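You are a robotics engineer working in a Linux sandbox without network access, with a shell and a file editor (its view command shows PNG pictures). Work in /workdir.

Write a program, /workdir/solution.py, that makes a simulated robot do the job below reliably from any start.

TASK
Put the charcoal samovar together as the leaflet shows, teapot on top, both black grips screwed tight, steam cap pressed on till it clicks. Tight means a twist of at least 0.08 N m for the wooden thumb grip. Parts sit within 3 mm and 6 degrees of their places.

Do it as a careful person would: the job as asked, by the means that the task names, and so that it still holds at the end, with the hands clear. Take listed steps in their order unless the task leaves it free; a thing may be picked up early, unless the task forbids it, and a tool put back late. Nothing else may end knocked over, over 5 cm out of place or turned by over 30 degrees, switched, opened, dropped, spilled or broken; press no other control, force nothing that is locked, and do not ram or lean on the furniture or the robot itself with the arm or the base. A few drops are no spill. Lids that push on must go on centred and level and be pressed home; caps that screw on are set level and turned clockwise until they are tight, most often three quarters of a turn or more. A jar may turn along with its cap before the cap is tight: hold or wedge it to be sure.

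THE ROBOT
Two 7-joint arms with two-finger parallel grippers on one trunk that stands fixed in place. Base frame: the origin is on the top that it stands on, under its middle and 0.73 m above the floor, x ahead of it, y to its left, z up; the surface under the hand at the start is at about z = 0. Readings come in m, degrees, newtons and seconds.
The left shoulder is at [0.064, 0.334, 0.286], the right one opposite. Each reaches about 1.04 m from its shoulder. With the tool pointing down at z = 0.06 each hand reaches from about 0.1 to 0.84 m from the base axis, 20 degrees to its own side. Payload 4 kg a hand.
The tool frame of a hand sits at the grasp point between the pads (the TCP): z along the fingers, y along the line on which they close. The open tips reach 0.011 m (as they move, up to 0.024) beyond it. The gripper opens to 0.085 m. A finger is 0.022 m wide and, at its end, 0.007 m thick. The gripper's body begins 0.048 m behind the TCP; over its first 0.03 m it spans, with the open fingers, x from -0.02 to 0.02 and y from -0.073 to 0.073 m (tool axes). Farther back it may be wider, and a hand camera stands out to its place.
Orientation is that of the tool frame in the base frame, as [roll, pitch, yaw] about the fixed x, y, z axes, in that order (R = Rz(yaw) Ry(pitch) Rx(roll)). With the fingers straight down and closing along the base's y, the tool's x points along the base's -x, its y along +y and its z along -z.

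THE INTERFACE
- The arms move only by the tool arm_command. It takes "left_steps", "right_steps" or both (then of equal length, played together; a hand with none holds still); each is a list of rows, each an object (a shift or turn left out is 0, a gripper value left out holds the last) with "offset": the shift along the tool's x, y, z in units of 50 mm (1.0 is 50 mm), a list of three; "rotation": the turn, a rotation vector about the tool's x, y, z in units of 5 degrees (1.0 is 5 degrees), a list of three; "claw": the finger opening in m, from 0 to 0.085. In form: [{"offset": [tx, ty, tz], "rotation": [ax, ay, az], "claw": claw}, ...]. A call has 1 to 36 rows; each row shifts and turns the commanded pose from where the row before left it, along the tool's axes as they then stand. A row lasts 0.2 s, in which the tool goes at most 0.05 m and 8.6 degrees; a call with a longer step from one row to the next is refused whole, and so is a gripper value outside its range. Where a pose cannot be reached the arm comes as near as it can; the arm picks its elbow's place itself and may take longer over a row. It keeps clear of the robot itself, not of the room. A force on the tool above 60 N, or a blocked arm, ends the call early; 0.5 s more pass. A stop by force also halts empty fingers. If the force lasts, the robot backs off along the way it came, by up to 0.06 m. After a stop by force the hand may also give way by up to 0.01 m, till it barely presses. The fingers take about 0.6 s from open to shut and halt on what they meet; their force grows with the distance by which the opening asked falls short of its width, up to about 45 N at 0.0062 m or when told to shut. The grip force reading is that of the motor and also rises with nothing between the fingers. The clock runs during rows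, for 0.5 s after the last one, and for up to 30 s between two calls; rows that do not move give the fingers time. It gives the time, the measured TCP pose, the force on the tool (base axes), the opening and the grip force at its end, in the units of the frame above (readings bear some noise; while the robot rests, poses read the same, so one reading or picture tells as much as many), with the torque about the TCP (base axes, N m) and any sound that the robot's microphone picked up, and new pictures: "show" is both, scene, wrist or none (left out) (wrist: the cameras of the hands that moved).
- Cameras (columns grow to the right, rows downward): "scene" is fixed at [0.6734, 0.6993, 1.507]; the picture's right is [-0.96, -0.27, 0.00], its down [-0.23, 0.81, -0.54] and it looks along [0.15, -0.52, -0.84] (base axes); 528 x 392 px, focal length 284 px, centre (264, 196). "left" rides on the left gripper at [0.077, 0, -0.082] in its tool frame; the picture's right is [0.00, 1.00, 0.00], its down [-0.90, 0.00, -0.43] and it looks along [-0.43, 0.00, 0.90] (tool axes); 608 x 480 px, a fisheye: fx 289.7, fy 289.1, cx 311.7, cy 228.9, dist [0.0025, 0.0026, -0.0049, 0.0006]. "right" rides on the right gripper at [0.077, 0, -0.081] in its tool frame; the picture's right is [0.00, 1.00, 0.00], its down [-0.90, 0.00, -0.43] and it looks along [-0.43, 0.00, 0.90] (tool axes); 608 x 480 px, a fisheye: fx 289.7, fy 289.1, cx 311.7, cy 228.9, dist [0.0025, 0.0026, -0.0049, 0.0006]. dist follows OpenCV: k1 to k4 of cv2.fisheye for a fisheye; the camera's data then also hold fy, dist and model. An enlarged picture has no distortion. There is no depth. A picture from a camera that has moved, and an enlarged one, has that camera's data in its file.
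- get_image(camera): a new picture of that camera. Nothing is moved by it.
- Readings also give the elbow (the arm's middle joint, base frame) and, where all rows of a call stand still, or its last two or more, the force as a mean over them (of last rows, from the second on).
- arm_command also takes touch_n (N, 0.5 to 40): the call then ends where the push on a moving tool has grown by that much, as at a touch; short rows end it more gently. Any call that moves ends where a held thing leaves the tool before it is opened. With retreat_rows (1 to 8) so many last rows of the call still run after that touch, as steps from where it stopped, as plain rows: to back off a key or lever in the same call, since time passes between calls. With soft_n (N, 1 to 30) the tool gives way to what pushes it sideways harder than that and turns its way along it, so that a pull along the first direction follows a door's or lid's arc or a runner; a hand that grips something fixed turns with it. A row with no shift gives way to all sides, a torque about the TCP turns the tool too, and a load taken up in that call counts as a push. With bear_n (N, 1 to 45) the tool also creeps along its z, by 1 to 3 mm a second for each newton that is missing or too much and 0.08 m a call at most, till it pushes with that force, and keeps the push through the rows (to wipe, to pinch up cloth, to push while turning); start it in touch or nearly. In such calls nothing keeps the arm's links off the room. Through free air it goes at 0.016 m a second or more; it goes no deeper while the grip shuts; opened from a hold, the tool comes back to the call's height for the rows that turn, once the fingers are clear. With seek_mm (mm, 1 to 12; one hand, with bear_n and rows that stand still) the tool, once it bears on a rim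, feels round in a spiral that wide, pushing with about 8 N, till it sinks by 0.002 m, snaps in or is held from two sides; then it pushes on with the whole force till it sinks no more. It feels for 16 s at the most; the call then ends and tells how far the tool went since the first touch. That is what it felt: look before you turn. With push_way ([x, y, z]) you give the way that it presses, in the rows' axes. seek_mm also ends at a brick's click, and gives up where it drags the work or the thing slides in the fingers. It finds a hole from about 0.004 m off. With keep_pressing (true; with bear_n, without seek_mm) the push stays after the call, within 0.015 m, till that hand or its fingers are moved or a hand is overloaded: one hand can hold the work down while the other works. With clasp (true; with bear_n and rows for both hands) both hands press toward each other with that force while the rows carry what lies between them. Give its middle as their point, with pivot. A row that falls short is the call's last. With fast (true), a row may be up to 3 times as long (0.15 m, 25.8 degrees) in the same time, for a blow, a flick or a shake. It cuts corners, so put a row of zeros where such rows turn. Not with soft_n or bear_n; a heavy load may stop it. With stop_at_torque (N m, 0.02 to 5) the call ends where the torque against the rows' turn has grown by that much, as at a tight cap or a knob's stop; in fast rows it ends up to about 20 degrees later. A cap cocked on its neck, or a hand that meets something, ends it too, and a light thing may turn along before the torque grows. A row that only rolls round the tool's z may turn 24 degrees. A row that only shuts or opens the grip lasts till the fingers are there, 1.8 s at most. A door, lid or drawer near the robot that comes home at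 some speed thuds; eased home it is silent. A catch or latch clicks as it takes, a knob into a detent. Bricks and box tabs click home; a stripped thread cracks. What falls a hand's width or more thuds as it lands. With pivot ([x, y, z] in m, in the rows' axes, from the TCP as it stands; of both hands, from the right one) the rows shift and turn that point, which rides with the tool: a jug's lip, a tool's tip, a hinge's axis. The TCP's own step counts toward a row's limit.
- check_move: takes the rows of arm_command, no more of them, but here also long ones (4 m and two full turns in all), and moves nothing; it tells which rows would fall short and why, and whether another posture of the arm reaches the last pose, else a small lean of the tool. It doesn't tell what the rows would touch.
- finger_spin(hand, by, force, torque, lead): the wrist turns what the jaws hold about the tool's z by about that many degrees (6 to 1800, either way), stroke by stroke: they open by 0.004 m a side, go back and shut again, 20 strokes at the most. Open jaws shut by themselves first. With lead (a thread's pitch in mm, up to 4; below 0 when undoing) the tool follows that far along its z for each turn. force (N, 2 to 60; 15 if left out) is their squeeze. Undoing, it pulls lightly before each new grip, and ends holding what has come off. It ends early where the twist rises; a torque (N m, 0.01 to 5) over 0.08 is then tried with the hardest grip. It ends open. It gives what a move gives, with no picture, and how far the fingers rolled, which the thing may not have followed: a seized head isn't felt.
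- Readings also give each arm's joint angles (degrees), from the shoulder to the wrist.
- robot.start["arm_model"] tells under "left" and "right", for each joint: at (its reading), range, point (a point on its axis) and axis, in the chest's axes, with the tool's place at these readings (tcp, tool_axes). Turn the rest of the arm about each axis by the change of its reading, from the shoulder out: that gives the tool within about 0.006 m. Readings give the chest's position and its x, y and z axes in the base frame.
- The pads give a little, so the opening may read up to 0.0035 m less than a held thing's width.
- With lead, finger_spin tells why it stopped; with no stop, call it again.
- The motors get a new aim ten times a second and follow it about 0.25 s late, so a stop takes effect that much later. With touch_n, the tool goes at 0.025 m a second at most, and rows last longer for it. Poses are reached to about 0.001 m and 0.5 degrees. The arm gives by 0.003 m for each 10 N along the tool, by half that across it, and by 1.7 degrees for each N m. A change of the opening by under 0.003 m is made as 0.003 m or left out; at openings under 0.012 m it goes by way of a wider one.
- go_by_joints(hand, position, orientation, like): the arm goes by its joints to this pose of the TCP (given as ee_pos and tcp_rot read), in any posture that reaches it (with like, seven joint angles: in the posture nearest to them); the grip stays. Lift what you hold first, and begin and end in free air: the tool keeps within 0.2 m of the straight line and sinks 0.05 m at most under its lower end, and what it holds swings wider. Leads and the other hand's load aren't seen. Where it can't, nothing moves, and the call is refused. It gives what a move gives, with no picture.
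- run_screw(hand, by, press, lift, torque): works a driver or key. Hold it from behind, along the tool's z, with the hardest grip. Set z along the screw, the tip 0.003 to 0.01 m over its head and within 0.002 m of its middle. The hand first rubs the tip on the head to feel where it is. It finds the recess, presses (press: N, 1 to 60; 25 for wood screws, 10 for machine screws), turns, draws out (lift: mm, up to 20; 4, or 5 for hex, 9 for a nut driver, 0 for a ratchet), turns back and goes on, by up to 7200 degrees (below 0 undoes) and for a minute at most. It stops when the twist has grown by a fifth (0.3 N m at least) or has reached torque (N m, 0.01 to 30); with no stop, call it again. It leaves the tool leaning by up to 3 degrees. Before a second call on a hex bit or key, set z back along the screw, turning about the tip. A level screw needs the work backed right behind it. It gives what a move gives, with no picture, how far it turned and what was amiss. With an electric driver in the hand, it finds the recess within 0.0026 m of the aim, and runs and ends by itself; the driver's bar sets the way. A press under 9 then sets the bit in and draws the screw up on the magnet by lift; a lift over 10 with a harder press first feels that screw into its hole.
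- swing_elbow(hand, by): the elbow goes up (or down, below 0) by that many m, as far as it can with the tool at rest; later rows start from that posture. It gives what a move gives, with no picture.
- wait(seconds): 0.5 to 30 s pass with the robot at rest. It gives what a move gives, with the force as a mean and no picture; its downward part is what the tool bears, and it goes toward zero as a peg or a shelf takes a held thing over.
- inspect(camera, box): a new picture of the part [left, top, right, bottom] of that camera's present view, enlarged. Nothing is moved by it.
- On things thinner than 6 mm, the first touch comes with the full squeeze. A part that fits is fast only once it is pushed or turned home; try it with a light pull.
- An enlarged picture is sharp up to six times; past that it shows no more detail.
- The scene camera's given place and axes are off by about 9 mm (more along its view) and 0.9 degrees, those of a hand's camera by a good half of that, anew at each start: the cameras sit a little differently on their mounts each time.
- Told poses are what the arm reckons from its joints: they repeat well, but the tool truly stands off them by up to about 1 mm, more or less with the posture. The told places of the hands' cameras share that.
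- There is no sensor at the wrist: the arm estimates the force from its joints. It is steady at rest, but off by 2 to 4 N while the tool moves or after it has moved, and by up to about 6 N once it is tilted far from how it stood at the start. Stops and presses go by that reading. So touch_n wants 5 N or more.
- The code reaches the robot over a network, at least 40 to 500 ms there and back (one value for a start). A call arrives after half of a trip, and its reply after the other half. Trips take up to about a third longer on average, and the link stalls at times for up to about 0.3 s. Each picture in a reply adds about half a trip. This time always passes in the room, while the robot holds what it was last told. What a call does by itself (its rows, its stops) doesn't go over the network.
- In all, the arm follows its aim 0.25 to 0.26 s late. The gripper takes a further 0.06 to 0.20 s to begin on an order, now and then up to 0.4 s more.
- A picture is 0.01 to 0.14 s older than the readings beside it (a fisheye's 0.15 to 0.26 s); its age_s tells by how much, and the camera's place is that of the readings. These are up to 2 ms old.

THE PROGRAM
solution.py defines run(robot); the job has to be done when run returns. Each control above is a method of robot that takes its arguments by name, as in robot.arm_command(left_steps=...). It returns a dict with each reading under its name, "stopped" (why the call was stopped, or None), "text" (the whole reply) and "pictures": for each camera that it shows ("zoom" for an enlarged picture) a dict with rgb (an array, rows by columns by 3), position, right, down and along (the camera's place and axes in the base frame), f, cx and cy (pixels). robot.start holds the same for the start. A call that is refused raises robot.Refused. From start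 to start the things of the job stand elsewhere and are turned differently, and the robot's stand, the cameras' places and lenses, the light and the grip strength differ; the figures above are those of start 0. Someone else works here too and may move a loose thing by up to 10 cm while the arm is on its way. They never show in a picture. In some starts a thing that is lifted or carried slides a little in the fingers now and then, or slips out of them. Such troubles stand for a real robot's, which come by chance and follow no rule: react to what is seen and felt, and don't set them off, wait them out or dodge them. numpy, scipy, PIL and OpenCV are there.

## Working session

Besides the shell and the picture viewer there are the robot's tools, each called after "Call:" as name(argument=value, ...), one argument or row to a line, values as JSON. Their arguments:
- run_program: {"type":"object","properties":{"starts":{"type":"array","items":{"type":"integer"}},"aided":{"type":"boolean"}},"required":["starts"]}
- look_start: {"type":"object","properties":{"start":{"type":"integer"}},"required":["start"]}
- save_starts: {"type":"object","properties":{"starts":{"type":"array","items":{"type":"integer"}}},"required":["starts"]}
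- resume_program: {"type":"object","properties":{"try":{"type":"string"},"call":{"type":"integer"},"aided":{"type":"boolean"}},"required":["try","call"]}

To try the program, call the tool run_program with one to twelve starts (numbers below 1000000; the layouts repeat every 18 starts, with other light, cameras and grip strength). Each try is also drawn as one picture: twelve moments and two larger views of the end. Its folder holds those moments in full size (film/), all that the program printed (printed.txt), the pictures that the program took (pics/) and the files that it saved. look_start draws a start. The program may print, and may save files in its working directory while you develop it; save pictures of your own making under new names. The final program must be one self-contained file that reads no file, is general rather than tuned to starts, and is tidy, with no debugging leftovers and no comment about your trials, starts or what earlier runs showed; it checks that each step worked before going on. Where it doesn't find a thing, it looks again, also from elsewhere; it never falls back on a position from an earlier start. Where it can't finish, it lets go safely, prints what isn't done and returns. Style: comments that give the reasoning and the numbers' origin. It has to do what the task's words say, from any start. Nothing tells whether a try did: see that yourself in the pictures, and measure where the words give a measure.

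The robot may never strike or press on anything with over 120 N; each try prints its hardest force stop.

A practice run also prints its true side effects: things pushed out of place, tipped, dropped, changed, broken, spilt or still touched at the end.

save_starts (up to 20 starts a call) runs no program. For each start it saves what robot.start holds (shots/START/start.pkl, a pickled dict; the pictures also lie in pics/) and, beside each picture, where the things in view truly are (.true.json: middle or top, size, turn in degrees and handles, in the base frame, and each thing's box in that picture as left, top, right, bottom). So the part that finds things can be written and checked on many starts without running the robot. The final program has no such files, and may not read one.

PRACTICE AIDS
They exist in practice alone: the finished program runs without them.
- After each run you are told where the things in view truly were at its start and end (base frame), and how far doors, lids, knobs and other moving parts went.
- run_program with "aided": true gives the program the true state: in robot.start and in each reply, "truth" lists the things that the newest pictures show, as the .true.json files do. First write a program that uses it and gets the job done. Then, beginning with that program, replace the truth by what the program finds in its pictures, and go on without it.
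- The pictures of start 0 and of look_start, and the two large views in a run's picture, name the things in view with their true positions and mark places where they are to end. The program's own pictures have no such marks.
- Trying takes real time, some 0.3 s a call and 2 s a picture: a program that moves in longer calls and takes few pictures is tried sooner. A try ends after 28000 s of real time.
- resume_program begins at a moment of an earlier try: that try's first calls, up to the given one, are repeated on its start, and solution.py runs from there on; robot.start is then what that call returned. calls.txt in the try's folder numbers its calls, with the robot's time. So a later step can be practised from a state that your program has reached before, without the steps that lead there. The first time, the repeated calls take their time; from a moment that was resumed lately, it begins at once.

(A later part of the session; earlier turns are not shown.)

```bash
cd /workdir && sed -n 520,1000p solution.py
```

```text
        along = across @ [[0, 1], [-1, 0]]
        line = pixel[:, None] + steps[:, None] * across[:, None]
        sx, sy = (sum(sample(s, line + k * along[:, None]) for k in (-1.5, 0, 1.5)) / 3 for s in self.slopes)
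        rise = np.linalg.norm(sx * across[:, None, :1] + sy * across[:, None, 1:], axis=2)
        skew = np.linalg.norm(sx * along[:, None, :1] + sy * along[:, None, 1:], axis=2)[:, 3:-3]
        mid, left, right = rise[:, 3:-3], rise[:, 2:-4], rise[:, 4:-2]
        # Shadows and reflections are soft: only what stands out from the slope 3 px to the side counts.
        sharp = np.maximum(mid - np.minimum(rise[:, :-6], rise[:, 6:]) / 2 - (rise[:, :-6] + rise[:, 6:]) / 4, 0)
        sure = sharp ** 2 / (sharp ** 2 + (2.5 * self.grain) ** 2) / (1 + (skew / (0.35 * mid + 1e-6)) ** 4)
        peak = (mid >= left) & (mid > right) & self.sees(line[:, 3:-3])
        offset = steps[3:-3] + np.clip((right - left) / (2 * (2 * mid - left - right) + 1e-6), -0.5, 0.5)
        return sure * peak, offset


def sample(image, pixels, how=cv2.INTER_LINEAR):
    where = np.clip(pixels, -99, 9999).astype(np.float32)
    if where.size == 0:
        return np.zeros(where.shape[:-1] + image.shape[2:], image.dtype)
    grid = where.reshape(-1, where.shape[-2], 2)
    return cv2.remap(image, grid, None, how).reshape(where.shape[:-1] + image.shape[2:])


def solve(shape, views, place, spread, widths, x=None, spacing=5):
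    """Finds the numbers x for which the shape, at place(x, view) in each camera's axes, lies on the pictures' edges.

    spread is how far each number is expected to be from zero. Each round pairs the model's edges with those in the
    picture within about one of widths (px). Also returns the share and the length (px) of the edges that were met.
    """
    spread = np.asarray(spread, float)
    x = np.zeros(len(spread)) if x is None else np.array(x, float)
    loose = np.flatnonzero(spread)
    for width in widths:
        normal, pull = np.diag(spread[loose] ** -2.0), -x[loose] / spread[loose] ** 2
        met = total = 0.0
        for view in views:
            pose = place(x, view)
            point, pixel, across, length, _ = view.outline(shape, pose, spacing)
            if not len(point):
                continue
            sure, offset = view.crossings(pixel, across, int(2.5 * width + 1))
            near = sure * np.exp(-0.5 * (offset / width) ** 2)
            met += length @ (sure * np.exp(-0.5 * offset ** 2)).max(1)
            total += length.sum()
            if width < 2:
                near = near * (near == near.max(1, keepdims=True))
            weight = near.sum(1)
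            miss = (near * offset).sum(1) / (weight + 1e-9)
            # Neighbouring points share their errors, so each is taken as good to no better than 1 px.
            weight = length * weight / (weight + 0.3) / max(1.0, width / 2) ** 2
            moved = [view.pixels(carry(place(x + 1e-5 * np.eye(len(x))[i], view), point)) for i in loose]
            slope = (((np.array(moved) - pixel) * across).sum(2) / 1e-5).T
            normal += slope.T @ (slope * weight[:, None])
            pull += slope.T @ (weight * miss)
        x[loose] += np.linalg.solve(normal, pull)
    return x, met / max(total, 1.0), met * spacing


# The widths (px) of a fit's rounds: the first ones catch an edge from afar, the last ones tell it from its neighbours.
COARSE = (8, 8, 6, 6, 4, 4, 3, 2)
FINE = (3, 2, 1.5, 1.2, 1, 1)


class Match(namedtuple("Match", "pose share length")):
    @property
    def merit(self):
        """The evidence for a fit: the length of the edges met, less half the length of those missed."""
        return self.length * (1.5 - 0.5 / max(self.share, 0.01))

    @property
    def worth(self):
        """A fit that may tilt always does a little better than a flat one, so it has to do clearly better."""
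        return self.merit * (1 if is_flat(self.pose) else 0.88)


def fit(shape, views, pose, spread, widths=COARSE + FINE, pivot=None, x=None, spacing=5):
    """Refines a pose. spread is along and about the pivot's axes, by default the shape's own, at its middle."""
    pivot = pose @ shift(shape.middle[2] * Z) if pivot is None else pivot
    before, after = {view: inverse(view.camera) @ pivot for view in views}, inverse(pivot) @ pose
    x, share, length = solve(shape, views, lambda x, view: before[view] @ nudge(x) @ after, spread, widths, x, spacing)
    return Match(pivot @ nudge(x) @ after, share, length)


def covered(view, clouds, margin):
    """The part of a picture that convex clouds of points (camera's axes) cover, widened by margin (px)."""
    mask = np.zeros_like(view.free)
    for points in clouds:
        points = points[points[:, 2] > 0.015]
        if len(points) > 2:
            cv2.fillConvexPoly(mask, cv2.convexHull(view.pixels(points).round().astype(np.int32)), 1)
    return cv2.dilate(mask, np.ones((2 * margin + 1,) * 2, np.uint8)) > 0


def hide_hand(view, opening):
    """Marks the part of a picture that the camera's own hand covers."""
    to_camera = inverse(view.camera) @ view.told @ inverse(MOUNT)
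    view.free[covered(view, [carry(to_camera, bar_points(bar, 15)) for bar in hand_bars(opening)],
                      int(0.004 * view.f) + 1)] = 0


def edge_maps(view, cell):
    """For each of twelve directions, how clearly a sharp edge with that normal passes each cell of the picture."""
    sx, sy = view.slopes
    xx, xy, yy = (cv2.GaussianBlur((a * b).sum(2), (0, 0), 1.0) for a, b in ((sx, sx), (sx, sy), (sy, sy)))
    size = np.sqrt((sx * sx + sy * sy).sum(2))
    sharp = np.maximum(size - cv2.GaussianBlur(size, (0, 0), 3.0), 0)
    sure = sharp ** 2 / (sharp ** 2 + (2 * view.grain) ** 2) * view.free
    spin = np.hypot(xx - yy, 2 * xy) + 1e-6
    maps = []
    for k in range(12):
        agreement = ((xx - yy) * np.cos(k * np.pi / 6) + 2 * xy * np.sin(k * np.pi / 6)) / spin
        wide = cv2.dilate(sure * np.maximum(agreement, 0) ** 4, np.ones((cell, cell), np.uint8))
        maps.append(cv2.GaussianBlur(wide, (0, 0), 0.6 * cell)[::cell, ::cell])
    maps = np.array(maps, np.float32)
    # Texture answers in all directions; taking off the mean keeps it from passing for an outline.
    return maps - 0.5 * maps.mean(0)


def search(shape, view, poses, reach, blur, keep):
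    """Slides each pose up to reach across the picture, in steps of about blur (both m); returns the best ones."""
    to_camera = inverse(view.camera)
    scale = view.f / (to_camera @ poses[0])[2, 3]
    cell = max(2, round(blur * scale))
    n = max(1, round(reach * scale / cell))
    if cell not in view.maps:
        view.maps[cell] = edge_maps(view, cell)
    maps = np.pad(view.maps[cell], ((0, 0), (n, n + 1), (n, n + 1)))
    windows = np.lib.stride_tricks.sliding_window_view(maps, (2 * n + 1, 2 * n + 1), (1, 2))
    found = []
    for pose in poses:
        seen = to_camera @ pose
        _, pixel, across, length, outer = view.outline(shape, seen, 2.5 * cell)
        if len(pixel) < 6:
            continue
        column, row = (pixel / cell).round().astype(int).T
        bins = (np.arctan2(across[:, 1], across[:, 0]) / np.pi * 12).round().astype(int) % 12
        weight = np.float32(length * (1 + outer))
        score = np.tensordot(weight, windows[bins, row, column], 1) / weight.sum() ** 0.75
        r, c = np.unravel_index(score.argmax(), score.shape)
        slide = np.array([c - n, r - n, 0]) * cell * seen[2, 3] / view.f
        # Sliding changes the side from which the thing is seen, so it is turned along with the line of sight.
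        spin = swing(seen[:3, 3], seen[:3, 3] + slide)[:3, :3]
        found.append((score.max(), view.camera @ frame(spin @ seen[:3, :3], seen[:3, 3] + slide)))
    return [pose for _, pose in sorted(found, key=lambda f: -f[0])[:keep]]


def directions(count):
    """Unit vectors spread evenly over the sphere, from straight up to straight down."""
    z, t = np.linspace(1, -1, count), np.arange(count) * np.pi * (3 - np.sqrt(5))
    return np.column_stack([np.sqrt(1 - z * z) * np.cos(t), np.sqrt(1 - z * z) * np.sin(t), z])


def log_colours(rgb, blur):
    return np.log(cv2.GaussianBlur(rgb.astype(np.float32), (0, 0), blur) + 8)


def paleness(view):
    """High for board and paper, middling for wood, low for brass, in light or shadow. Print is closed over first."""
    closed = cv2.morphologyEx(view.rgb, cv2.MORPH_CLOSE, cv2.getStructuringElement(cv2.MORPH_ELLIPSE, (19, 19)))
    return log_colours(closed, 1.5) @ np.float32([-0.85, 0, 1])


def scan(views, images, inner, outer, poses):
    """For each pose, by how much the images are higher at its inner points than at the outer ones paired with them."""
    score = 0.0
    for view, image in zip(views, images):
        a, b = (view.project(carry(poses, points)) for points in (inner, outer))
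        # Capping each pair keeps a few strong contrasts from outvoting the rest of the outline.
        score = score + (np.clip(sample(image, a) - sample(image, b), -0.1, 0.2) * view.sees(a) * view.sees(b)).mean(1)
    return score


def border(corners, width):
    """Pairs of points along a rectangle's sides, width inside and width outside of it."""
    ahead = np.roll(corners, -1, 0) - corners
    inward = np.repeat(unit(np.roll(ahead, -1, 0)), 8, 0)
    line = (corners[:, None] + np.linspace(0.08, 0.92, 8)[:, None] * ahead[:, None]).reshape(-1, 3)
    return line + width * inward, line - width * inward


def table_poses(yaws, height=0.0):
    """A coarse grid of poses over the part of the table that the arms can reach."""
    grid = np.stack(np.meshgrid(np.arange(0.1, 0.9, 0.02), np.arange(-0.8, 0.8, 0.02), [height]), -1).reshape(-1, 3)
    return (shift(grid)[:, None] @ standing((0, 0, 0), np.array(yaws) * DEG)).reshape(-1, 4, 4)


def roughly(views, pairs, poses):
    """That one of the poses which suits the pictures best, refined by ever smaller random steps."""
    images, random = [paleness(view) for view in views], np.random.default_rng(0)
    batches = np.array_split(poses, len(poses) // 4000 + 1)
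    pose = poses[np.concatenate([scan(views, images, *pairs(0.025), batch) for batch in batches]).argmax()]
    for width in (0.02, 0.016, 0.012, 0.01):
        poses = pose @ standing(random.normal(0, 0.6 * width, (600, 3)) * (1, 1, 0), random.normal(0, 2 * width, 600))
        pose = poses[scan(views, images, *pairs(width), poses).argmax()]
    return pose


CELL = 2 * MM  # the grid of the ground's map: fine enough for the 16 mm steam cap


def blobs(colours, shown):
    """Spots that stand out from their surroundings in a map of the ground: their contrast and cell, the best first."""
    # Shadows darken the ground but hardly change its hue, so brightness counts for less.
    colours = colours @ np.float32([[0.12, 0.7, 0.4], [0.12, 0, -0.8], [0.12, -0.7, 0.4]])

    def mean(size):
        weight = cv2.GaussianBlur(shown.astype(np.float32), (0, 0), size)[..., None]
        return cv2.GaussianBlur(colours * shown[..., None], (0, 0), size) / np.where(weight > 0.6, weight, np.nan)

    found = []
    for radius in (4, 6, 9, 14, 22, 36):
        middle = mean(0.5 * radius)
        around = np.pad(mean(0.25 * radius), ((64, 64), (64, 64), (0, 0)), constant_values=np.nan)
        steps = 64 + (1.7 * radius * level(np.arange(12) * 30 * DEG)[:, :2]).round().astype(int)
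        contrast = np.array([np.linalg.norm(middle - around[r:r + len(shown), c:c + shown.shape[1]], axis=2)
                             for r, c in steps])
        # An edge or a stripe looks the same both ways along itself; a spot differs along every line through it.
        one_way, other_way = contrast[:6], contrast[6:]
        score = np.nan_to_num(np.fmin.reduce(np.fmin(one_way, other_way) + np.fmax(one_way, other_way))) / 2
        score[np.isnan(contrast).sum(0) > 5] = 0
        peaks = (score == cv2.dilate(score, np.ones((2 * radius + 1,) * 2, np.uint8))) & (score > 0.05)
        found += [(score[tuple(cell)], cell) for cell in np.argwhere(peaks)]
    return sorted(found, key=lambda blob: -blob[0])


# ---------------------------------------------------------------- one arm

UPPER_ARM, FOREARM, WRIST = 0.4209, 0.3144, 0.3096  # from the joints' places in robot.start["arm_model"]
PACE = 0.04  # m to a row in free air: four fifths of what is allowed


def lean_of(tools):
    return angle_between(tools[..., :3, 2], -Z)


def way_out(tools):
    """The way by which a hand comes and goes: straight up, or if one pad is clearly higher, up along the pads."""
    slope = tools[..., 2:3, 1]
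    return unit(Z - slope * (np.abs(slope) > 0.1) * tools[..., :3, 1])


def withdrawn(tools, distance):
    return shift(np.expand_dims(distance, -1) * way_out(tools)) @ tools


def lean_and_yaw(poses):
    """Splits tool poses into the swing from straight down (a rotation vector) and the heading of x before it."""
    x, z = poses[..., :3, 0], poses[..., :3, 2]
    return (unit(np.cross(-Z, z)) * angle_between(-Z, z)[..., None],
            heading(x + x[..., 2:] / (1.0001 - z[..., 2:]) * (z - Z)))


def tool_pose(position, yaw, lean=np.zeros(3)):
    return shift(position) @ turn(lean) @ standing((0, 0, 0), yaw + np.pi) @ DOWN


def distances(path):
    """How far the tool has come at each pose of a path."""
    return np.cumsum([0, *np.linalg.norm(np.diff(path[:, :3, 3], axis=0), axis=1)])


def rows_needed(path, pace=PACE):
    """How many rows it takes to each pose of a path, with at most pace (m) and 7.5 degrees to a row."""
    steps = inverse(path[:-1]) @ path[1:]
    return np.cumsum([0, *np.maximum(np.linalg.norm(steps[:, :3, 3], axis=1) / pace,
                                     np.linalg.norm(rotation_vector(steps), axis=1) / (7.5 * DEG))])


class Arm:
    def __init__(self, robot, side):
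        self.robot, self.side = robot, side
        start = robot.start
        chest = frame(np.transpose(start["chest axes"]), start["chest position"])
        self.shoulder = carry(chest, start["arm_model"][side]["point"][1])
        self.lens = start["pictures"][side]
        self.fix = np.eye(4)  # the camera's true place in its told axes
        self.load = self.held = None  # the part in the fingers, and its pose in the tool's axes
        self.clicked = False
        self.legs = deque(maxlen=6)  # the last ways that it travelled
        # Home lies beside the work and above the leaflet, with every joint far from its end.
        outward = np.sign(self.shoulder[1]) * 25 * DEG
        self.home = tool_pose(self.shoulder + 0.42 * level(outward) + 0.085 * Z, outward)
        self.note(start)

    def note(self, reply):
        """Takes in a reply. Returns whether it ended at the touch or the twist that was asked for."""
        self.reply, self.opening = reply, reply[self.side + "_opening"]
        axes = Rotation.from_euler("xyz", reply[self.side + "_tcp_rot"], degrees=True).as_matrix()
        self.pose = frame(axes, reply[self.side + "_ee_pos"])
        self.clicked |= any(sound in str(reply.get("heard")) for sound in ("snap", "click"))
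        if reply["stopped"] and "asked" not in reply["stopped"]:
            raise Trouble(f"the {self.side} arm was stopped ({reply['stopped']})")
        return bool(reply["stopped"])

    def forearm(self, poses):
        """With the elbow up: the wrist's place as seen from the shoulder, and the direction from the elbow to it."""
        wrist = poses[..., :3, 3] - WRIST * poses[..., :3, 2] - self.shoulder
        span = np.linalg.norm(wrist, axis=-1, keepdims=True)
        pitch = np.arcsin(wrist[..., 2:] / span) - np.arccos(
            np.clip((span ** 2 + FOREARM ** 2 - UPPER_ARM ** 2) / (2 * span * FOREARM), -1, 1))
        return wrist, np.cos(pitch) * level(heading(wrist)) + np.sin(pitch) * Z

    def posture(self, poses):
        """The span from shoulder to wrist, the wrist's bearing and bend, and the tool's roll."""
        wrist, along = self.forearm(poses)
        return (np.linalg.norm(wrist, axis=-1), heading(wrist), angle_between(along, poses[..., :3, 2]),
                wrap(lean_and_yaw(poses)[1] - heading(wrist)))

    def forearm_points(self, poses, swings=(-25, 0, 25)):
        """Points on the forearm (48 mm in radius), with the elbow swung aside from its top by each of swings."""
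        wrist, along = self.forearm(poses)
        side = unit(np.cross(Z, wrist))
        grid = [(-back, *0.048 * level(t * DEG)[:2]) for back in np.arange(-0.03, FOREARM + 0.05, 0.04)
                for t in range(0, 360, 45)]
        points = grid @ np.stack([along, side, np.cross(side, along)], -2)
        return (self.shoulder + wrist)[..., None, :] + np.concatenate(
            [carry(turn(unit(wrist) * angle * DEG), points) for angle in swings], -2)

    def bulk(self, poses):
        """Points on the hand, its load and the forearm, for each of the tool's poses."""
        points = hand_points(self.opening, 14)
        if self.load:
            points = np.concatenate([points, carry(self.held, self.load.shape.cloud)])
        return np.concatenate([carry(poses, points), self.forearm_points(poses)], -2)

    def strain(self, poses):
        """How near tool poses come to the joints' ends: 0 at ease, about 1 at a limit, infinite beyond it."""
        span, bearing, bend, roll = self.posture(poses)
        # The elbow's range gives spans of 0.25 to 0.735 m; the wrist bends by 117 and rolls by 175 degrees.
        # The wrist stays all but ahead of the shoulder: behind it, the hand is hemmed in by the arm and the mast.
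        room = np.array([(span - 0.26) / 0.05, (0.725 - span) / 0.04, (115 * DEG - bend) / (12 * DEG),
                         (165 * DEG - np.abs(roll)) / (80 * DEG), (115 * DEG - np.abs(bearing)) / (15 * DEG)])
        return np.where((room > 0).all(0), (np.maximum(1 - room, 0) ** 2).sum(0), np.inf)

    def rows(self, poses):
        steps = inverse(np.array([self.pose, *poses[:-1]])) @ poses
        return [{"offset": list(offset / 0.05), "rotation": list(vector / (5 * DEG))}
                for offset, vector in zip(steps[:, :3, 3], rotation_vector(steps))]

    def command(self, rows, **options):
        return self.note(self.robot.arm_command(**{self.side + "_steps": rows}, **options))

    def can_follow(self, poses):
        return "fall short" not in self.robot.check_move(**{self.side + "_steps": self.rows(poses)})["text"]

    def curve(self, goal, count, first=np.zeros(3), second=np.zeros(3)):
        """Poses from here to goal along a cubic curve, whose two control points are pulled off the straight line."""
        u = np.linspace(0, 1, count)[:, None]
        ends = np.array([self.pose, goal])
        (here, there), (leans, yaws), (_, bearings, _, rolls) = ends[:, :3, 3], lean_and_yaw(ends), self.posture(ends)
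        position = here + u * (there - here) + 3 * u * (1 - u) * ((1 - u) * first + u * second)
        # Going by the wrist's roll, not by the shorter way round, keeps the last joint off its end.
        sweep = wrap(yaws[1] - yaws[0])
        if abs(sweep) > 20 * DEG:
            sweep = rolls[1] - rolls[0] + wrap(bearings[1] - bearings[0])
        return tool_pose(position, yaws[0] + u[:, 0] * sweep, leans[0] + u * (leans[1] - leans[0]))

    def follow(self, path, pace=PACE, **options):
        """Runs along a dense path. Returns whether a touch ended it."""
        effort = rows_needed(path, pace)
        ends = np.linspace(0, effort[-1], int(effort[-1] / 31) + 2)
        for begin, end in zip(ends, ends[1:]):
            # Two slower rows ease each end of a call, and two that stand still let the arm settle.
            count = int(end - begin) + 3
            speed = np.minimum(np.minimum(np.arange(1, count + 1), np.arange(count, 0, -1)), 3)
            marks = np.searchsorted(effort, begin + (end - begin) * np.cumsum(speed) / speed.sum() - 1e-9)
            if self.command(self.rows(path[marks]) + [{}] * 2, **options):
                return True
        return False

    def slide(self, goal, pace=0.02, **options):
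        """Goes straight to goal."""
        return self.follow(self.curve(goal, 1000), pace, **options)

    def short_of(self, tool):
        return (self.pose - tool)[:3, 3] @ way_out(tool)

    def sink(self, tool, high, low, pace, force):
        """Goes to high over tool and on down to low, or to a touch. It is one call, as each adds 0.3 mm of error."""
        path = np.concatenate([self.curve(withdrawn(tool, high), 200), withdrawn(tool, np.linspace(high, low, 800))])
        # A push that grows slowly may pass unfelt, but the arm yields to it and stays short of its aim.
        return self.follow(path, pace, touch_n=force) or self.short_of(path[-1]) > 2.5 * MM

    def fingers(self, opening):
        self.command([{"claw": float(min(opening, OPEN))}])

    def lift_elbow(self):
        """Swings the elbow back to its top, if it has strayed from there."""
        wrist, along = self.forearm(self.pose)
        if np.linalg.norm(self.shoulder + wrist - FOREARM * along - self.reply[self.side + "_elbow"]) > 0.07:
            with contextlib.suppress(self.robot.Refused):  # it is as high as it can get
                self.note(self.robot.swing_elbow(hand=self.side, by=0.3))

    def unwind(self):
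        """Goes home by the joints, into the posture with the elbow up and the wrist's roll in mid range."""
        angles = Rotation.from_matrix(self.home[:3, :3]).as_euler("xyz", degrees=True)
        self.note(self.robot.go_by_joints(hand=self.side, position=list(self.home[:3, 3]), orientation=list(angles),
                                          like=[-25, 15, 0, 80, 0, 85, 0]))

    def view(self, picture):
        view = View(picture, self.fix)
        hide_hand(view, self.opening)
        # The camera's told place is steadier than the tool's reading.
        self.pose = view.told @ inverse(MOUNT)
        return view

    def glance(self):
        return self.view(self.robot.get_image(camera=self.side)["pictures"][self.side])

    def look(self, point, radius):
        """An enlarged picture of the ball of that radius round point."""
        x, y, z = carry(inverse(self.pose @ MOUNT @ self.fix), point)
        # The fisheye maps angles off its axis evenly to pixels; a box under 102 px would show no more detail.
        middle = [self.lens["cx"], self.lens["cy"]] + self.lens["f"] * np.arctan2(np.hypot(x, y), z) * unit([x, y])
        half = np.clip(1.08 * self.lens["f"] * np.arctan2(radius, np.linalg.norm([x, y, z])), 51, 220)
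        middle = np.clip(middle, half, np.array(self.lens["rgb"].shape[1::-1]) - half)
        box = [int(v) for v in (*(middle - half), *(middle + half))]
        picture = self.robot.inspect(camera=self.side, box=box)["pictures"]["zoom"]
        # A very wide box, once straightened, shows less in its middle than the whole picture does.
        return self.view(picture) if picture["f"] > self.lens["f"] else self.glance()


# ---------------------------------------------------------------- the table, and ways across it

class Scene:
    """What is known to stand where, and how an arm gets about among it."""

    def __init__(self, robot):
        self.robot, self.random = robot, np.random.default_rng(0)
        self.arms = [Arm(robot, "left"), Arm(robot, "right")]
        self.body, self.parts = samovar_set()
        self.key, self.cover, *self.grips, self.cap = self.parts[:5]
        self.pot, self.infuser, self.lid = self.parts[7:]
        self.board, self.peg, self.leaflet = furnishings()
        self.refused = []  # (arm, pose) that the arm turned out not to reach
        # The robot's own feet: one under each shoulder, and its mast at the origin.
        self.posts = [Thing("post", Shape([rod((0, 0, 0), (0, 0, 340), 52)]), shift(place * (1, 1, 0)))
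                      for place in (np.zeros(3), *(arm.shoulder for arm in self.arms))]

    def things(self, *but):
        """All that stands somewhere known, apart from the board."""
        carried = [arm.load for arm in self.arms]
        carried += [part for part in self.parts if part.mounted and part.host in carried]
        return [thing for thing in (self.body, *self.parts, self.peg, self.leaflet, *self.posts)
                if thing.pose is not None and thing not in (*but, *carried)]

    def riders(self, thing):
        return [part for part in self.parts if part.mounted and part.host is thing]

    def move(self, thing, pose):
        """Notes a new pose of a thing, and takes what is mounted on it along."""
        for part in self.riders(thing):
            self.move(part, pose @ inverse(thing.pose) @ part.pose)
        thing.pose = pose

    def with_fittings(self, thing):
        """A thing as one with the pieces mounted on it whose places do not hang on how any part has turned."""
        carried, whole = [thing], {"edged": list(thing.shape.edged), "tubes": list(thing.shape.tubes)}
        members = {thing}
        for part in self.parts:  # hosts come before what they carry
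            if part.mounted and not part.doubted and part.host in carried:
                carried.append(part)
                for kind, pieces in whole.items():
                    for profile, pose in getattr(part.shape, kind):
                        pose = inverse(thing.pose) @ part.pose @ pose
                        if (part.round and part.host is thing) or apart(pose[:3, 3], 0) < 5 * MM:
                            pieces.append((profile, pose))
                            members.add(part)
        whole = Thing(thing.name, Shape(*whole.values(), blunt=thing.shape.blunt / DEG), thing.pose)
        whole.members = members
        return whole

    def gap(self, points, things):
        """The least distance of each group of points (last two axes) from the things, up to FAR."""
        flat = points.reshape(-1, 3)
        gap, low, high = np.full(len(flat), FAR), flat.min(0), flat.max(0)
        for thing in things:
            if np.linalg.norm(thing.middle - np.clip(thing.middle, low, high)) < thing.shape.radius + FAR:
                gap = np.minimum(gap, thing.shape.distance(carry(inverse(thing.pose), flat)))
        return gap.reshape(points.shape[:-1]).min(-1)

    def ground(self, points, margin=2 * MM):
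```

```bash
cd /workdir && sed -n 1000,1440p solution.py
```

```text
    def ground(self, points, margin=2 * MM):
        """The height of the table or the board under points; the board counts as margin wider."""
        if self.leaflet.pose is None:  # until the tallest thing has been found, it may stand anywhere
            return np.full(points.shape[:-1], self.leaflet.shape.high[2])
        return BOARD_TOP * (np.abs(carry(inverse(self.board.pose), points)[..., :2]) < BOARD_HALF + margin).all(-1)

    def height(self, points):
        """The least height of each group of points over the ground."""
        return (points[..., 2] - self.ground(points)).min(-1)

    def is_clear(self, arm, path, margin=25 * MM):
        """Whether a way keeps margin off everything, except where its ends are nearer than that."""
        points, run = arm.bulk(path), distances(path)
        gap = np.minimum(self.gap(points, self.things()), self.height(points))
        needed = np.minimum(gap[0] + 0.25 * run, gap[-1] + 0.25 * (run[-1] - run)) - 2 * MM
        return (gap >= np.minimum(needed, margin)).all()

    def route(self, arm, goal):
        """Clear curves to goal, as the pulls on their control points, the shortest first."""
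        random = np.random.default_rng(0)
        across = (goal[:3, 3] - arm.pose[:3, 3]) * (1, 1, 0) / 3
        choices = []
        for size in np.linspace(0, 1, 160):
            # Most curves rise first and come down last; some also bow sideways, round what is too tall to cross.
            bow = size * random.normal(0, 0.14, 3) * (1, 1, 0)
            pulls = [bow + size * (random.normal(0, 0.04, 3) + random.uniform(0, 0.45) * Z)
                     + random.uniform(0, min(1, 4 * size)) * sign * across for sign in (-1, 1)]
            path = arm.curve(goal, 40, *pulls)
            strain = arm.strain(path[2:])
            if np.isfinite(strain).all():
                choices.append((distances(path)[-1] + 0.05 * strain.mean(), pulls, path))
        return (pulls for _, pulls, path in sorted(choices, key=lambda choice: choice[0]) if self.is_clear(arm, path))

    def travel(self, arm, goal, onward=()):
        """Takes the hand to goal by a clear way, if it can go on from there through the poses onward."""
        for pulls in itertools.islice(self.route(arm, goal), 4):
            if arm.can_follow(np.array([*arm.curve(goal, 21, *pulls)[1:], *onward])):
                arm.legs.append(arm.curve(goal, 1501, *pulls))
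                self.go_along(arm, arm.legs[-1], [goal, *onward][-1])
                return True
        return False

    def go_along(self, arm, path, purpose):
        """Follows a path. If the arm is blocked, it backs off, and the pose that it was bound for is given up."""
        # As the hand turns, the elbow may swing out by 90 degrees. Where the forearm could then touch something,
        # the arm halts every five rows to lift the elbow.
        points = arm.forearm_points(path[::30], (-90, -70, -50, 50, 70, 90))
        risky = np.minimum(self.gap(points, self.things()), self.height(points)) < 20 * MM
        effort, halts = rows_needed(path), []
        for k in 30 * np.flatnonzero(risky[1:]):
            if not halts or effort[k + 30] - effort[halts[-1]] > 5:
                halts.append(k)
        for begin, end in itertools.pairwise(sorted({0, *halts, len(path) - 1})):
            if begin in halts:
                arm.lift_elbow()
            try:
                arm.follow(path[begin:end + 1])
            except Trouble:
                if "left the tool" not in arm.reply["stopped"]:
                    self.refused.append((arm, purpose))
                    done = np.abs(path - arm.pose).sum((1, 2)).argmin()
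                    arm.follow(path[done::-1][:500], PACE / 2)
                raise
        if risky[-1]:
            arm.lift_elbow()

    def step_back(self):
        """Takes both hands from their start, level and over everything, to near home, and sets the joints in order."""
        for arm in self.arms:
            arm.follow(arm.curve(frame(arm.pose[:3, :3], arm.home[:3, 3] * (1, 0.8, 1)), 500))
            arm.unwind()

    def go_home(self, arm):
        """From where no curve leads home, the hand first goes back the way that it came, leg by leg."""
        legs = list(arm.legs)
        while not self.travel(arm, arm.home):
            # The things have been measured anew since then, so half the usual margin has to do.
            if not (legs and self.is_clear(arm, legs[-1][::30], 12 * MM) and self.travel(arm, legs[-1][-1])):
                raise Trouble(f"the {arm.side} arm finds no way home")
            self.go_along(arm, legs.pop()[::-1], arm.home)

    def reach(self, arm, goal, onward=()):
        """Travels with the other arm out of the way. If no way leads there, it tries again from home, unwound."""
        for other in self.arms:
            if other is not arm and np.linalg.norm(other.pose[:3, 3] - other.home[:3, 3]) > 0.03:
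                self.go_home(other)
        if self.travel(arm, goal, onward):
            return True
        self.go_home(arm)
        if not arm.load:
            arm.unwind()
        return self.travel(arm, goal, onward)

    def vantage(self, point, distance, radius=0.02, arms=None, unlike=()):
        """Takes a camera to where it sees a ball round point from about that distance; returns its arm.

        It looks as nearly straight down as is easy, and at least 25 degrees otherwise than the views in unlike.
        """
        random, count, choices = self.random, 1500, []
        for arm in arms or self.arms:
            slant = random.uniform(0, 50 * DEG, count)
            back = np.sin(slant)[:, None] * level(random.uniform(0, 2 * np.pi, count)) + np.outer(np.cos(slant), Z)
            eyes = point + back * distance * random.uniform(0.9, 1.3, (count, 1))
            lean = random.normal(0, 12 * DEG, (count, 3)) * (1, 1, 0) + 0.5 * np.cross(-Z, -back)
            tools = tool_pose(eyes, heading(point - arm.shoulder) + random.uniform(-2.4, 2.4, count), lean)
            tools = tools @ shift(-MOUNT[:3, 3])
            # The picture is free from about 20 degrees outward of the fingers' line to 30 inward, where they show.
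            x, y, z = np.einsum("nij,ni->jn", tools[:, :3, :3], -back)
            spare = np.minimum(25 * DEG - np.abs(np.arctan2(x, z) + 5 * DEG), 40 * DEG - np.abs(np.arctan2(y, z)))
            good = (spare > min(radius / distance, 18 * DEG)) & (self.height(carry(tools, [0.03 * Z])) > 0.015)
            for view in unlike:
                good &= angle_between(back, view.camera[:3, 3] - point) > 25 * DEG
            tools, eyes = tools[good], eyes[good]
            # Best is an easy posture with an upright hand, a steep and near view, and a short way to get there.
            cost = (arm.strain(tools) + (slant[good] / (35 * DEG)) ** 2 + (lean_of(tools) / (50 * DEG)) ** 2
                    + 4 * np.linalg.norm(eyes - point, axis=1) + 1.5 * apart(tools[:, :3, 3], arm.pose[:3, 3])
                    + 0.2 * np.linalg.norm(rotation_vector(inverse(arm.pose) @ tools), axis=1))
            choices += [(c, arm, tool, eye) for c, tool, eye in zip(cost, tools, eyes) if np.isfinite(c)]
        clear = ((cost, arm, tool, eye) for cost, arm, tool, eye in sorted(choices, key=lambda choice: choice[0])
                 if self.gap(arm.bulk(tool), self.things()) > 20 * MM)
        # Whatever stands near the line of sight, other than the thing looked at, adds to the cost.
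        others, ranked = [thing for thing in self.things() if np.linalg.norm(thing.middle - point) > 0.01], []
        for cost, arm, tool, eye in itertools.islice(clear, 100):
            sight = self.gap(np.linspace(point + 0.04 * unit(eye - point), eye, 25), others)
            ranked.append((cost + 60 * max(min(radius, FAR) - sight, 0), arm, tool))
        for _, arm, tool in sorted(ranked, key=lambda choice: choice[0])[:6]:
            if self.reach(arm, tool):
                return arm
        raise Trouble("no place to look from is within reach")


# ---------------------------------------------------------------- keeping track of things by sight

THERE = 0.35  # a thing meets 0.5 to 0.9 of its edges where it is expected, and under 0.15 when it is gone


def spread(across, up, tilt, spin):
    """How far a thing may be off: in mm across and along its axis, in degrees of tilt and about its axis."""
    return np.array([across * MM, across * MM, up * MM, tilt * DEG, tilt * DEG, spin * DEG])


class Eyes(Scene):
    def aim(self, views, thing, pose):
        """Tells the views which things stand in the way of one that is looked for at pose."""
        middle = carry(pose, thing.shape.middle)
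        placed = [(other, other.pose) for other in self.things(*thing.members)]
        placed += [(arm.load, arm.pose @ arm.held) for arm in self.arms if arm.load not in (None, thing)]
        for view in views:
            eye, view.blockers = view.camera[:3, 3], []
            for other, at in placed:
                ray, toward = middle - eye, carry(at, other.shape.middle) - eye
                beside = np.linalg.norm(toward - np.clip(toward @ ray / (ray @ ray), 0, 1) * ray)
                if len(other.shape.bands) and beside < other.shape.radius + thing.shape.radius:
                    view.blockers.append((other.shape, inverse(view.camera) @ at))

    def refit(self, thing, views, pose, allowed, reach=0.0, pivot=None):
        """Fits a thing near pose. With reach, its place in the last view is first searched for that far around."""
        self.aim(views, thing, pose)
        pivot = pose @ shift(thing.shape.middle[2] * Z) if pivot is None else pivot
        # Coarse rounds draw a fit in from farther, but may also draw a good one off to a neighbouring edge.
        starts = [(FINE, np.zeros(6)), (COARSE + FINE, np.zeros(6))]
        for guess in search(thing.shape, views[-1], [pose], reach, 0.6 * MM, 1) if reach else ():
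            found = carry(guess, thing.shape.middle)
            moved, ray = (found - np.array([carry(pose, thing.shape.middle), views[-1].camera[:3, 3]])) @ pivot[:3, :3]
            # The search cannot tell depth, so the likeliest place on the line of sight is taken.
            weighted = ray / (allowed[:3] + 1e-6) ** 2
            starts.append((COARSE + FINE, np.r_[moved - ray * (moved @ weighted) / (ray @ weighted), 0, 0, 0]))
        return max((fit(thing.shape, views, pose, allowed, widths, pivot, x) for widths, x in starts),
                   key=lambda match: match.share)

    def spun(self, thing, views, pose, most=180):
        """The pose turned about its axis, by up to most degrees, to where the thing's details fit best."""
        core, details = thing.shape.split()
        self.aim(views, thing, pose)
        for view in views:
            view.blockers.append((core, inverse(view.camera) @ pose))
        # Steps of 2 degrees bring a detail 55 mm off the axis to within 1 mm of its place.
        guesses = pose @ standing((0, 0, 0), np.arange(-most, most, 2) * DEG)
        turns = {round(heading((inverse(pose) @ guess)[:3, 0]) / DEG) for view in views
                 for guess in search(details, view, guesses, 1.2 * MM, 1.2 * MM, 8)}
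        # The first round reaches 1.5 mm to each side in the closest view.
        scale = max(view.f / np.linalg.norm(view.camera[:3, 3] - pose[:3, 3]) for view in views)
        widths = np.geomspace(max(1.2 * MM * scale, 4), 1, 7)
        matches = [fit(details, views, pose @ turn(Z * angle * DEG), spread(0.5, 0.5, 0, 3), widths)
                   for angle in sorted(turns | {0})]
        self.aim(views, thing, pose)
        best = max(matches, key=lambda match: match.merit, default=Match(pose, 0, 0))
        return pose @ turn(Z * heading((inverse(pose) @ best.pose)[:3, 0]))

    def calibrate(self, arm):
        """Measures how the arm's camera sits on its mount, from four views of the open body. Returns these."""
        body, views, seen = self.body, [], []
        top = carry(body.pose, 0.18 * Z)
        outward = heading(top - arm.shoulder)
        # Rolling the hand shows the mount's sideways error and tilt; shifting it shows the error in its roll.
        for roll, beside in ((-100, 0.04), (-10, -0.05), (10, 0.05), (100, -0.04)):
            yaw = outward + roll * DEG
            position = top + 0.12 * Z + beside * level(yaw + np.pi / 2)
            position -= max(0, apart(position, arm.shoulder) - 0.6) * level(outward)
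            if self.reach(arm, tool_pose(position, yaw)):
                view = arm.look(top - 0.02 * Z, 0.125)
                match = self.refit(body, [view], body.pose, spread(15, 15, 1.5, 3), 30 * MM)
                if match.share > 0.5:
                    views.append(view)
                    seen.append(inverse(view.camera) @ match.pose)
        if len(views) < 3:
            raise Trouble(f"the {arm.side} camera does not make out the body")

        # Twelve numbers are sought: six that move the body, and six that move the camera on its mount.
        allowed = np.r_[spread(20, 0, 0, 5), spread(8, 12, 1, 1)]
        marks = np.array([(0, 0, 200), (0, 70, 165), (70, -40, 165), (-70, -40, 165)]) * MM

        def place(x, view):
            return inverse(view.told @ nudge(x[6:])) @ body.pose @ nudge(x[:6])

        def misses(u):
            gaps = [carry(place(allowed * u, view), marks) - carry(pose, marks) for view, pose in zip(views, seen)]
            return np.r_[u, np.ravel(gaps) / (0.3 * MM)]

        x = allowed * least_squares(misses, np.zeros(12)).x
        x, share, _ = solve(body.shape, views, place, allowed, FINE, x)
        if share < 0.5:
            raise Trouble(f"the {arm.side} camera's views of the body do not agree")
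        arm.fix, body.pose = nudge(x[6:]), body.pose @ nudge(x[:6])
        return views

    def check_standing(self, thing, views, reach, turning, alone=False):
        """Looks for a thing that stands flat at a known height and may have turned by about turning degrees.

        If it is still there, its pose is brought up to date.
        """
        whole, pose = thing if alone else self.with_fittings(thing), thing.pose
        if turning > 5 and not thing.round:
            pose = self.spun(whole, views, pose, turning)
        match = self.refit(whole, views, pose, spread(2, 0, 0, 0 if thing.round else min(turning, 2)), reach)
        if match.share > THERE:
            self.move(thing, match.pose)
        return match.share > THERE

    def check_body(self, arm, turning):
        """Measures the body from where the hand is, which cancels the error of the arm's reckoning around there."""
        view = arm.look(carry(self.body.pose, 0.16 * Z), 0.135)
        return self.check_standing(self.body, [view], 15 * MM, turning), view

    def check_load(self, arm):
        """Measures how the part lies in the fingers: the pads fix it along y, but it may slide and tip between them."""
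        part = arm.load
        view = arm.look(carry(arm.pose @ arm.held, part.shape.middle), part.shape.radius + 12 * MM)
        pose, pivot = arm.pose @ arm.held, arm.pose @ shift((tip_reach(arm.opening) - 5 * MM) * Z)
        allowed = np.r_[np.array([2, 0.5, 1]) * MM, np.array([0.3, 3, 0.5]) * DEG]
        match = self.refit(part, [view], pose, allowed, 5 * MM, pivot)
        if match.share < 0.6:  # it may have slid or tipped by more than a fit can follow
            tipped = pivot @ turn(np.outer(np.arange(-90, 91, 6) * DEG, Y)) @ inverse(pivot) @ pose
            for guess in search(part.shape, view, tipped, 12 * MM, 1 * MM, 5):
                # The search cannot tell depth, so the part is put back between the pads before it is fitted.
                guess = shift(pivot[:3, 1] * (pivot[:3, 1] @ (pose - guess)[:3, 3])) @ guess
                other = fit(part.shape, [view], guess, allowed * (2, 1, 4, 1, 2, 1), COARSE + FINE, pivot)
                if other.share > match.share + 0.05:
                    match = other
        if match.share < THERE:
            raise Trouble("it is not seen in the fingers")
        arm.held = inverse(arm.pose) @ match.pose


# ---------------------------------------------------------------- finding things

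# The ground on which parts are looked for, in the board's axes, at about the height of a part's middle.
FIELD = np.stack(np.meshgrid(np.arange(-0.56, 0.56, CELL), np.arange(-0.27, 0.27, CELL), [0.022]), -1)[:, :, 0]


class Finder(Eyes):
    def __init__(self, robot):
        super().__init__(robot)
        self.glances = [(arm, arm.view(arm.lens)) for arm in self.arms]

    def calibrate_both(self):
        """Measures both cameras' mounts on the body, and which way round that stands."""
        body, close = self.body, []
        for arm in self.arms:
            close += [(arm, view) for view in self.calibrate(arm)]
            self.glances.append((arm, arm.glance()))
        for arm, view in self.glances + close:
            view.camera = view.told @ arm.fix
        # Only the tap tells the body's front from its back, and any one view may hide it.
        views = [view for _, view in close]
        body.pose = max(body.pose @ spins(2),
                        key=lambda pose: fit(body.shape, views, pose, spread(1, 1, 0, 1), FINE).merit)

    def get_bearings(self):
        """Finds the body, measures the cameras on it, then finds the board and the leaflet."""
        self.glances += [(arm, arm.glance()) for arm in self.arms]
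        self.find_body([view for _, view in self.glances])
        self.calibrate_both()
        views = [view for _, view in self.glances]
        poses = table_poses(range(0, 180, 5))
        bears_body = (np.abs(carry(inverse(poses), [self.body.pose[:3, 3]])[:, 0, :2]) < BOARD_HALF).all(1)
        self.find_flat(self.board, BOARD_CORNERS, poses[bears_body], views)
        # The leaflet stands to be read: behind one of the board's edges, and facing the board.
        poses = table_poses(range(0, 360, 6))
        ahead, foot = (np.abs(carry(inverse(self.board.pose) @ poses, [(0, -d, 0)])[:, 0, :2]) for d in (0.25, 0))
        faces_board = (ahead < BOARD_HALF).all(1) & (foot > BOARD_HALF).any(1)
        self.find_flat(self.leaflet, LEAFLET_CORNERS, poses[faces_board], views)
        self.glances.clear()

    def find_body(self, views):
        """The body is the one tall brass thing: all pictures are less pale just inside its wall than just outside."""
        shape, poses, ring = self.body.shape, table_poses([0], BOARD_TOP), level(np.arange(12) * 30 * DEG)

        def wall(width):
            return [np.concatenate([r * ring + h * Z for h in (0.09, 0.15)]) for r in (0.08 + width, 0.071 - width)]

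        for attempt in range(6):
            pose = roughly(views, wall, poses)
            arm = self.vantage(carry(pose, 0.15 * Z), 0.26, 0.12)
            view = arm.look(carry(pose, 0.15 * Z), 0.16)
            match = max((fit(shape, [view], guess, spread(15, 10, 1, 5))
                         for guess in search(shape, view, pose @ spins(36), 0.06, 2.5 * MM, 8)),
                        key=lambda match: match.merit)
            if match.share > 0.5:
                self.body.pose = upright(match.pose, BOARD_TOP)
                return
            views = [*views, arm.glance()]
            if attempt % 2:  # each place gets two looks
                poses = poses[apart(poses[:, :3, 3], pose[:3, 3]) > 0.06]
        raise Trouble("the body is not found")

    def follow_body(self, views):
        """Finds the body where it has been moved to, which is 10 cm off at most: first its place, then its heading."""
        shape, steps = self.with_fittings(self.body).shape, np.arange(-0.1, 0.11, 0.025)
        places = shift(np.stack(np.meshgrid(steps, steps, [0]), -1).reshape(-1, 3))
        match = Match(self.body.pose, 0, 0)
        for moves, reach in ((places, 15 * MM), (spins(72), 3 * MM)):
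            match = max((fit(shape, views, upright(guess, BOARD_TOP), spread(10, 0, 0, 5)) for view in views
                         for guess in search(shape, view, match.pose @ moves, reach, 2.5 * MM, 5)),
                        key=lambda match: match.merit, default=match)
        if match.share > THERE:
            self.move(self.body, match.pose)

    def keep_track_of_body(self):
        """Looks at the body from above, or else from farther off and from other sides. Returns the view."""
        glances = []
        for _ in range(6):
            arm = self.vantage(carry(self.body.pose, 0.16 * Z), 0.34 if glances else 0.28, 0.12, unlike=glances[-1:])
            seen, view = self.check_body(arm, 2)
            if seen:
                return view
            glances.append(arm.glance())
            if len(glances) > 1:  # in any one view, the teapot may hide all that tells the body's heading
                self.follow_body(glances[-2:])
        raise Trouble("the body is not found")

    def find_flat(self, thing, corners, poses, views):
        """Finds the board or the leaflet, and looks at it from elsewhere until another look changes nothing."""
        last, near = np.full(3, np.inf), []
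        for _ in range(8):
            pose = roughly(views, lambda width: border(corners * MM, width), poses)
            match = fit(thing.shape, views, pose, spread(10, 0, 0, 2), COARSE + FINE, pose)
            middle = carry(match.pose, thing.shape.middle)
            if apart(middle, last) < 0.03:
                # Whole pictures meet 0.3 to 0.7 of the outline at the right place, and about 0.1 at a wrong one.
                if match.share > 0.2:
                    thing.pose = match.pose
                    return
                poses = poses[apart(carry(poses, [thing.shape.middle])[:, 0], middle) > 0.05]
            last, near = middle, [self.vantage(middle, 0.42, 0.15, unlike=near).glance()]
            views += near
        raise Trouble(f"the {thing.name} is not found")

    def proposals(self, view):
        """Which cells of the field a whole picture shows well, and the spots there that nothing known explains."""
        to_camera, ground = inverse(view.camera), carry(self.board.pose, FIELD)
        known = covered(view, [carry(to_camera @ thing.pose, cloud) for thing in self.things()
                               for cloud in thing.shape.clouds], 2)
        pixels = view.project(ground)
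        shown = sample(view.free * ~known, pixels, cv2.INTER_NEAREST) > 0
        # A spot near the picture's border or the fingers is left for a view that shows the whole of it.
        whole = sample(cv2.erode(view.free, np.ones((51, 51), np.uint8)), pixels, cv2.INTER_NEAREST) > 0
        near = shown & whole & (angle_between(view.camera[:3, 3] - ground, Z) < 40 * DEG)
        spots = blobs(sample(log_colours(view.rgb, 0.7), pixels), shown)
        return near, [(contrast, ground[tuple(cell)]) for contrast, cell in spots if near[tuple(cell)]]

    def find(self, wanted, around=None):
        """Looks over the table, from around outward, until the wanted things have been found."""
        ground = carry(self.board.pose, FIELD)
        beyond = np.linalg.norm(np.maximum(np.abs(FIELD[..., :2]) - BOARD_HALF, 0), axis=2)
        # Parts lie on the board or just off it. One that was moved or dropped lies about 10 cm from where it was.
        likely = np.exp(-beyond / 0.04) * (1 if around is None else np.exp(-apart(ground, around) / 0.1))
        # Each of three sweeps looks from other places, and at fainter spots, than the one before.
        for faintest, distance in ((0.2, 0.33), (0.12, 0.27), (0.07, 0.3)):
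            unseen = likely.copy()
            for _ in range(10):
                if all(thing.pose is not None for thing in wanted):
                    return
                taken = self.gap(ground[::4, ::4, None] + np.outer([0, 0.06, 0.12], Z), self.things()) < 0.02
                unseen *= ~np.kron(taken, np.ones((4, 4), bool))[:len(unseen)]
                worth = cv2.GaussianBlur(unseen, (0, 0), 0.07 / CELL) * (unseen > 0)
                worth = worth * self.random.uniform(0.9, 1, unseen.shape)
                point = ground[np.unravel_index(worth.argmax(), worth.shape)]
                unseen[apart(ground, point) < 0.04] = 0
                arm = self.vantage(point, distance, 0.1)
                unseen[self.check_spots(arm, wanted, faintest)] = 0
            for thing in wanted:
                if self.cover.mounted and not thing.large:
                    self.search_cover(thing)

    def check_spots(self, arm, wanted, faintest):
        """Looks closely at the spots in one whole picture, the boldest first. Returns the cells that it showed well."""
        view, tried, hunches = arm.glance(), [], {}
        near, spots = self.proposals(view)
        while any(thing.pose is None for thing in wanted):
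            spots = [(contrast, place) for contrast, place in spots
                     if contrast > faintest and all(apart(place, other) > 0.02 for other in tried)]
            if not spots or len(tried) > 11:
                break
            tried.append(spots[0][1])
            thing = self.identify(arm, tried[-1])
            if thing:
                hunches[thing], spots = tried[-1], self.proposals(view)[1]
        # A near miss earns a look from another side: the key, for one, shows little when it is seen edge-on.
        for thing, place in hunches.items():
            if thing in wanted and thing.pose is None:
                self.identify(self.vantage(place, 0.28, 0.05, unlike=[view]), place)
        return near

    def search_cover(self, thing):
        """Looks on top of the ring cover, from up to two sides. As brass mirrors, every place there has to be tried."""
        steps = np.arange(-0.06, 0.07, 0.02)
        places = np.stack(np.meshgrid(steps, steps, [COVER_TOP + 0.01]), -1).reshape(-1, 3)
        places, views = carry(self.cover.pose, places[np.abs(apart(places, 0) - 0.05) < 0.02]), []
        while thing.pose is None and len(views) < 2:
            views.append(self.vantage(self.cover.middle, 0.26, 0.08, unlike=views).look(self.cover.middle, 0.075))
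            match = max((self.recognise(thing, views[-1], place) for place in places), key=lambda match: match.worth)
            if self.is_sure(match, thing):
                thing.pose = match.pose

    def find_anew(self, around):
        """Looks again for the loose parts within a hand's width of a place: they may have been mistaken or moved."""
        near = [part for part in self.parts
                if part.pose is not None and not part.mounted and apart(part.middle, around) < 0.08]
        for part in near:
            part.forget()
```

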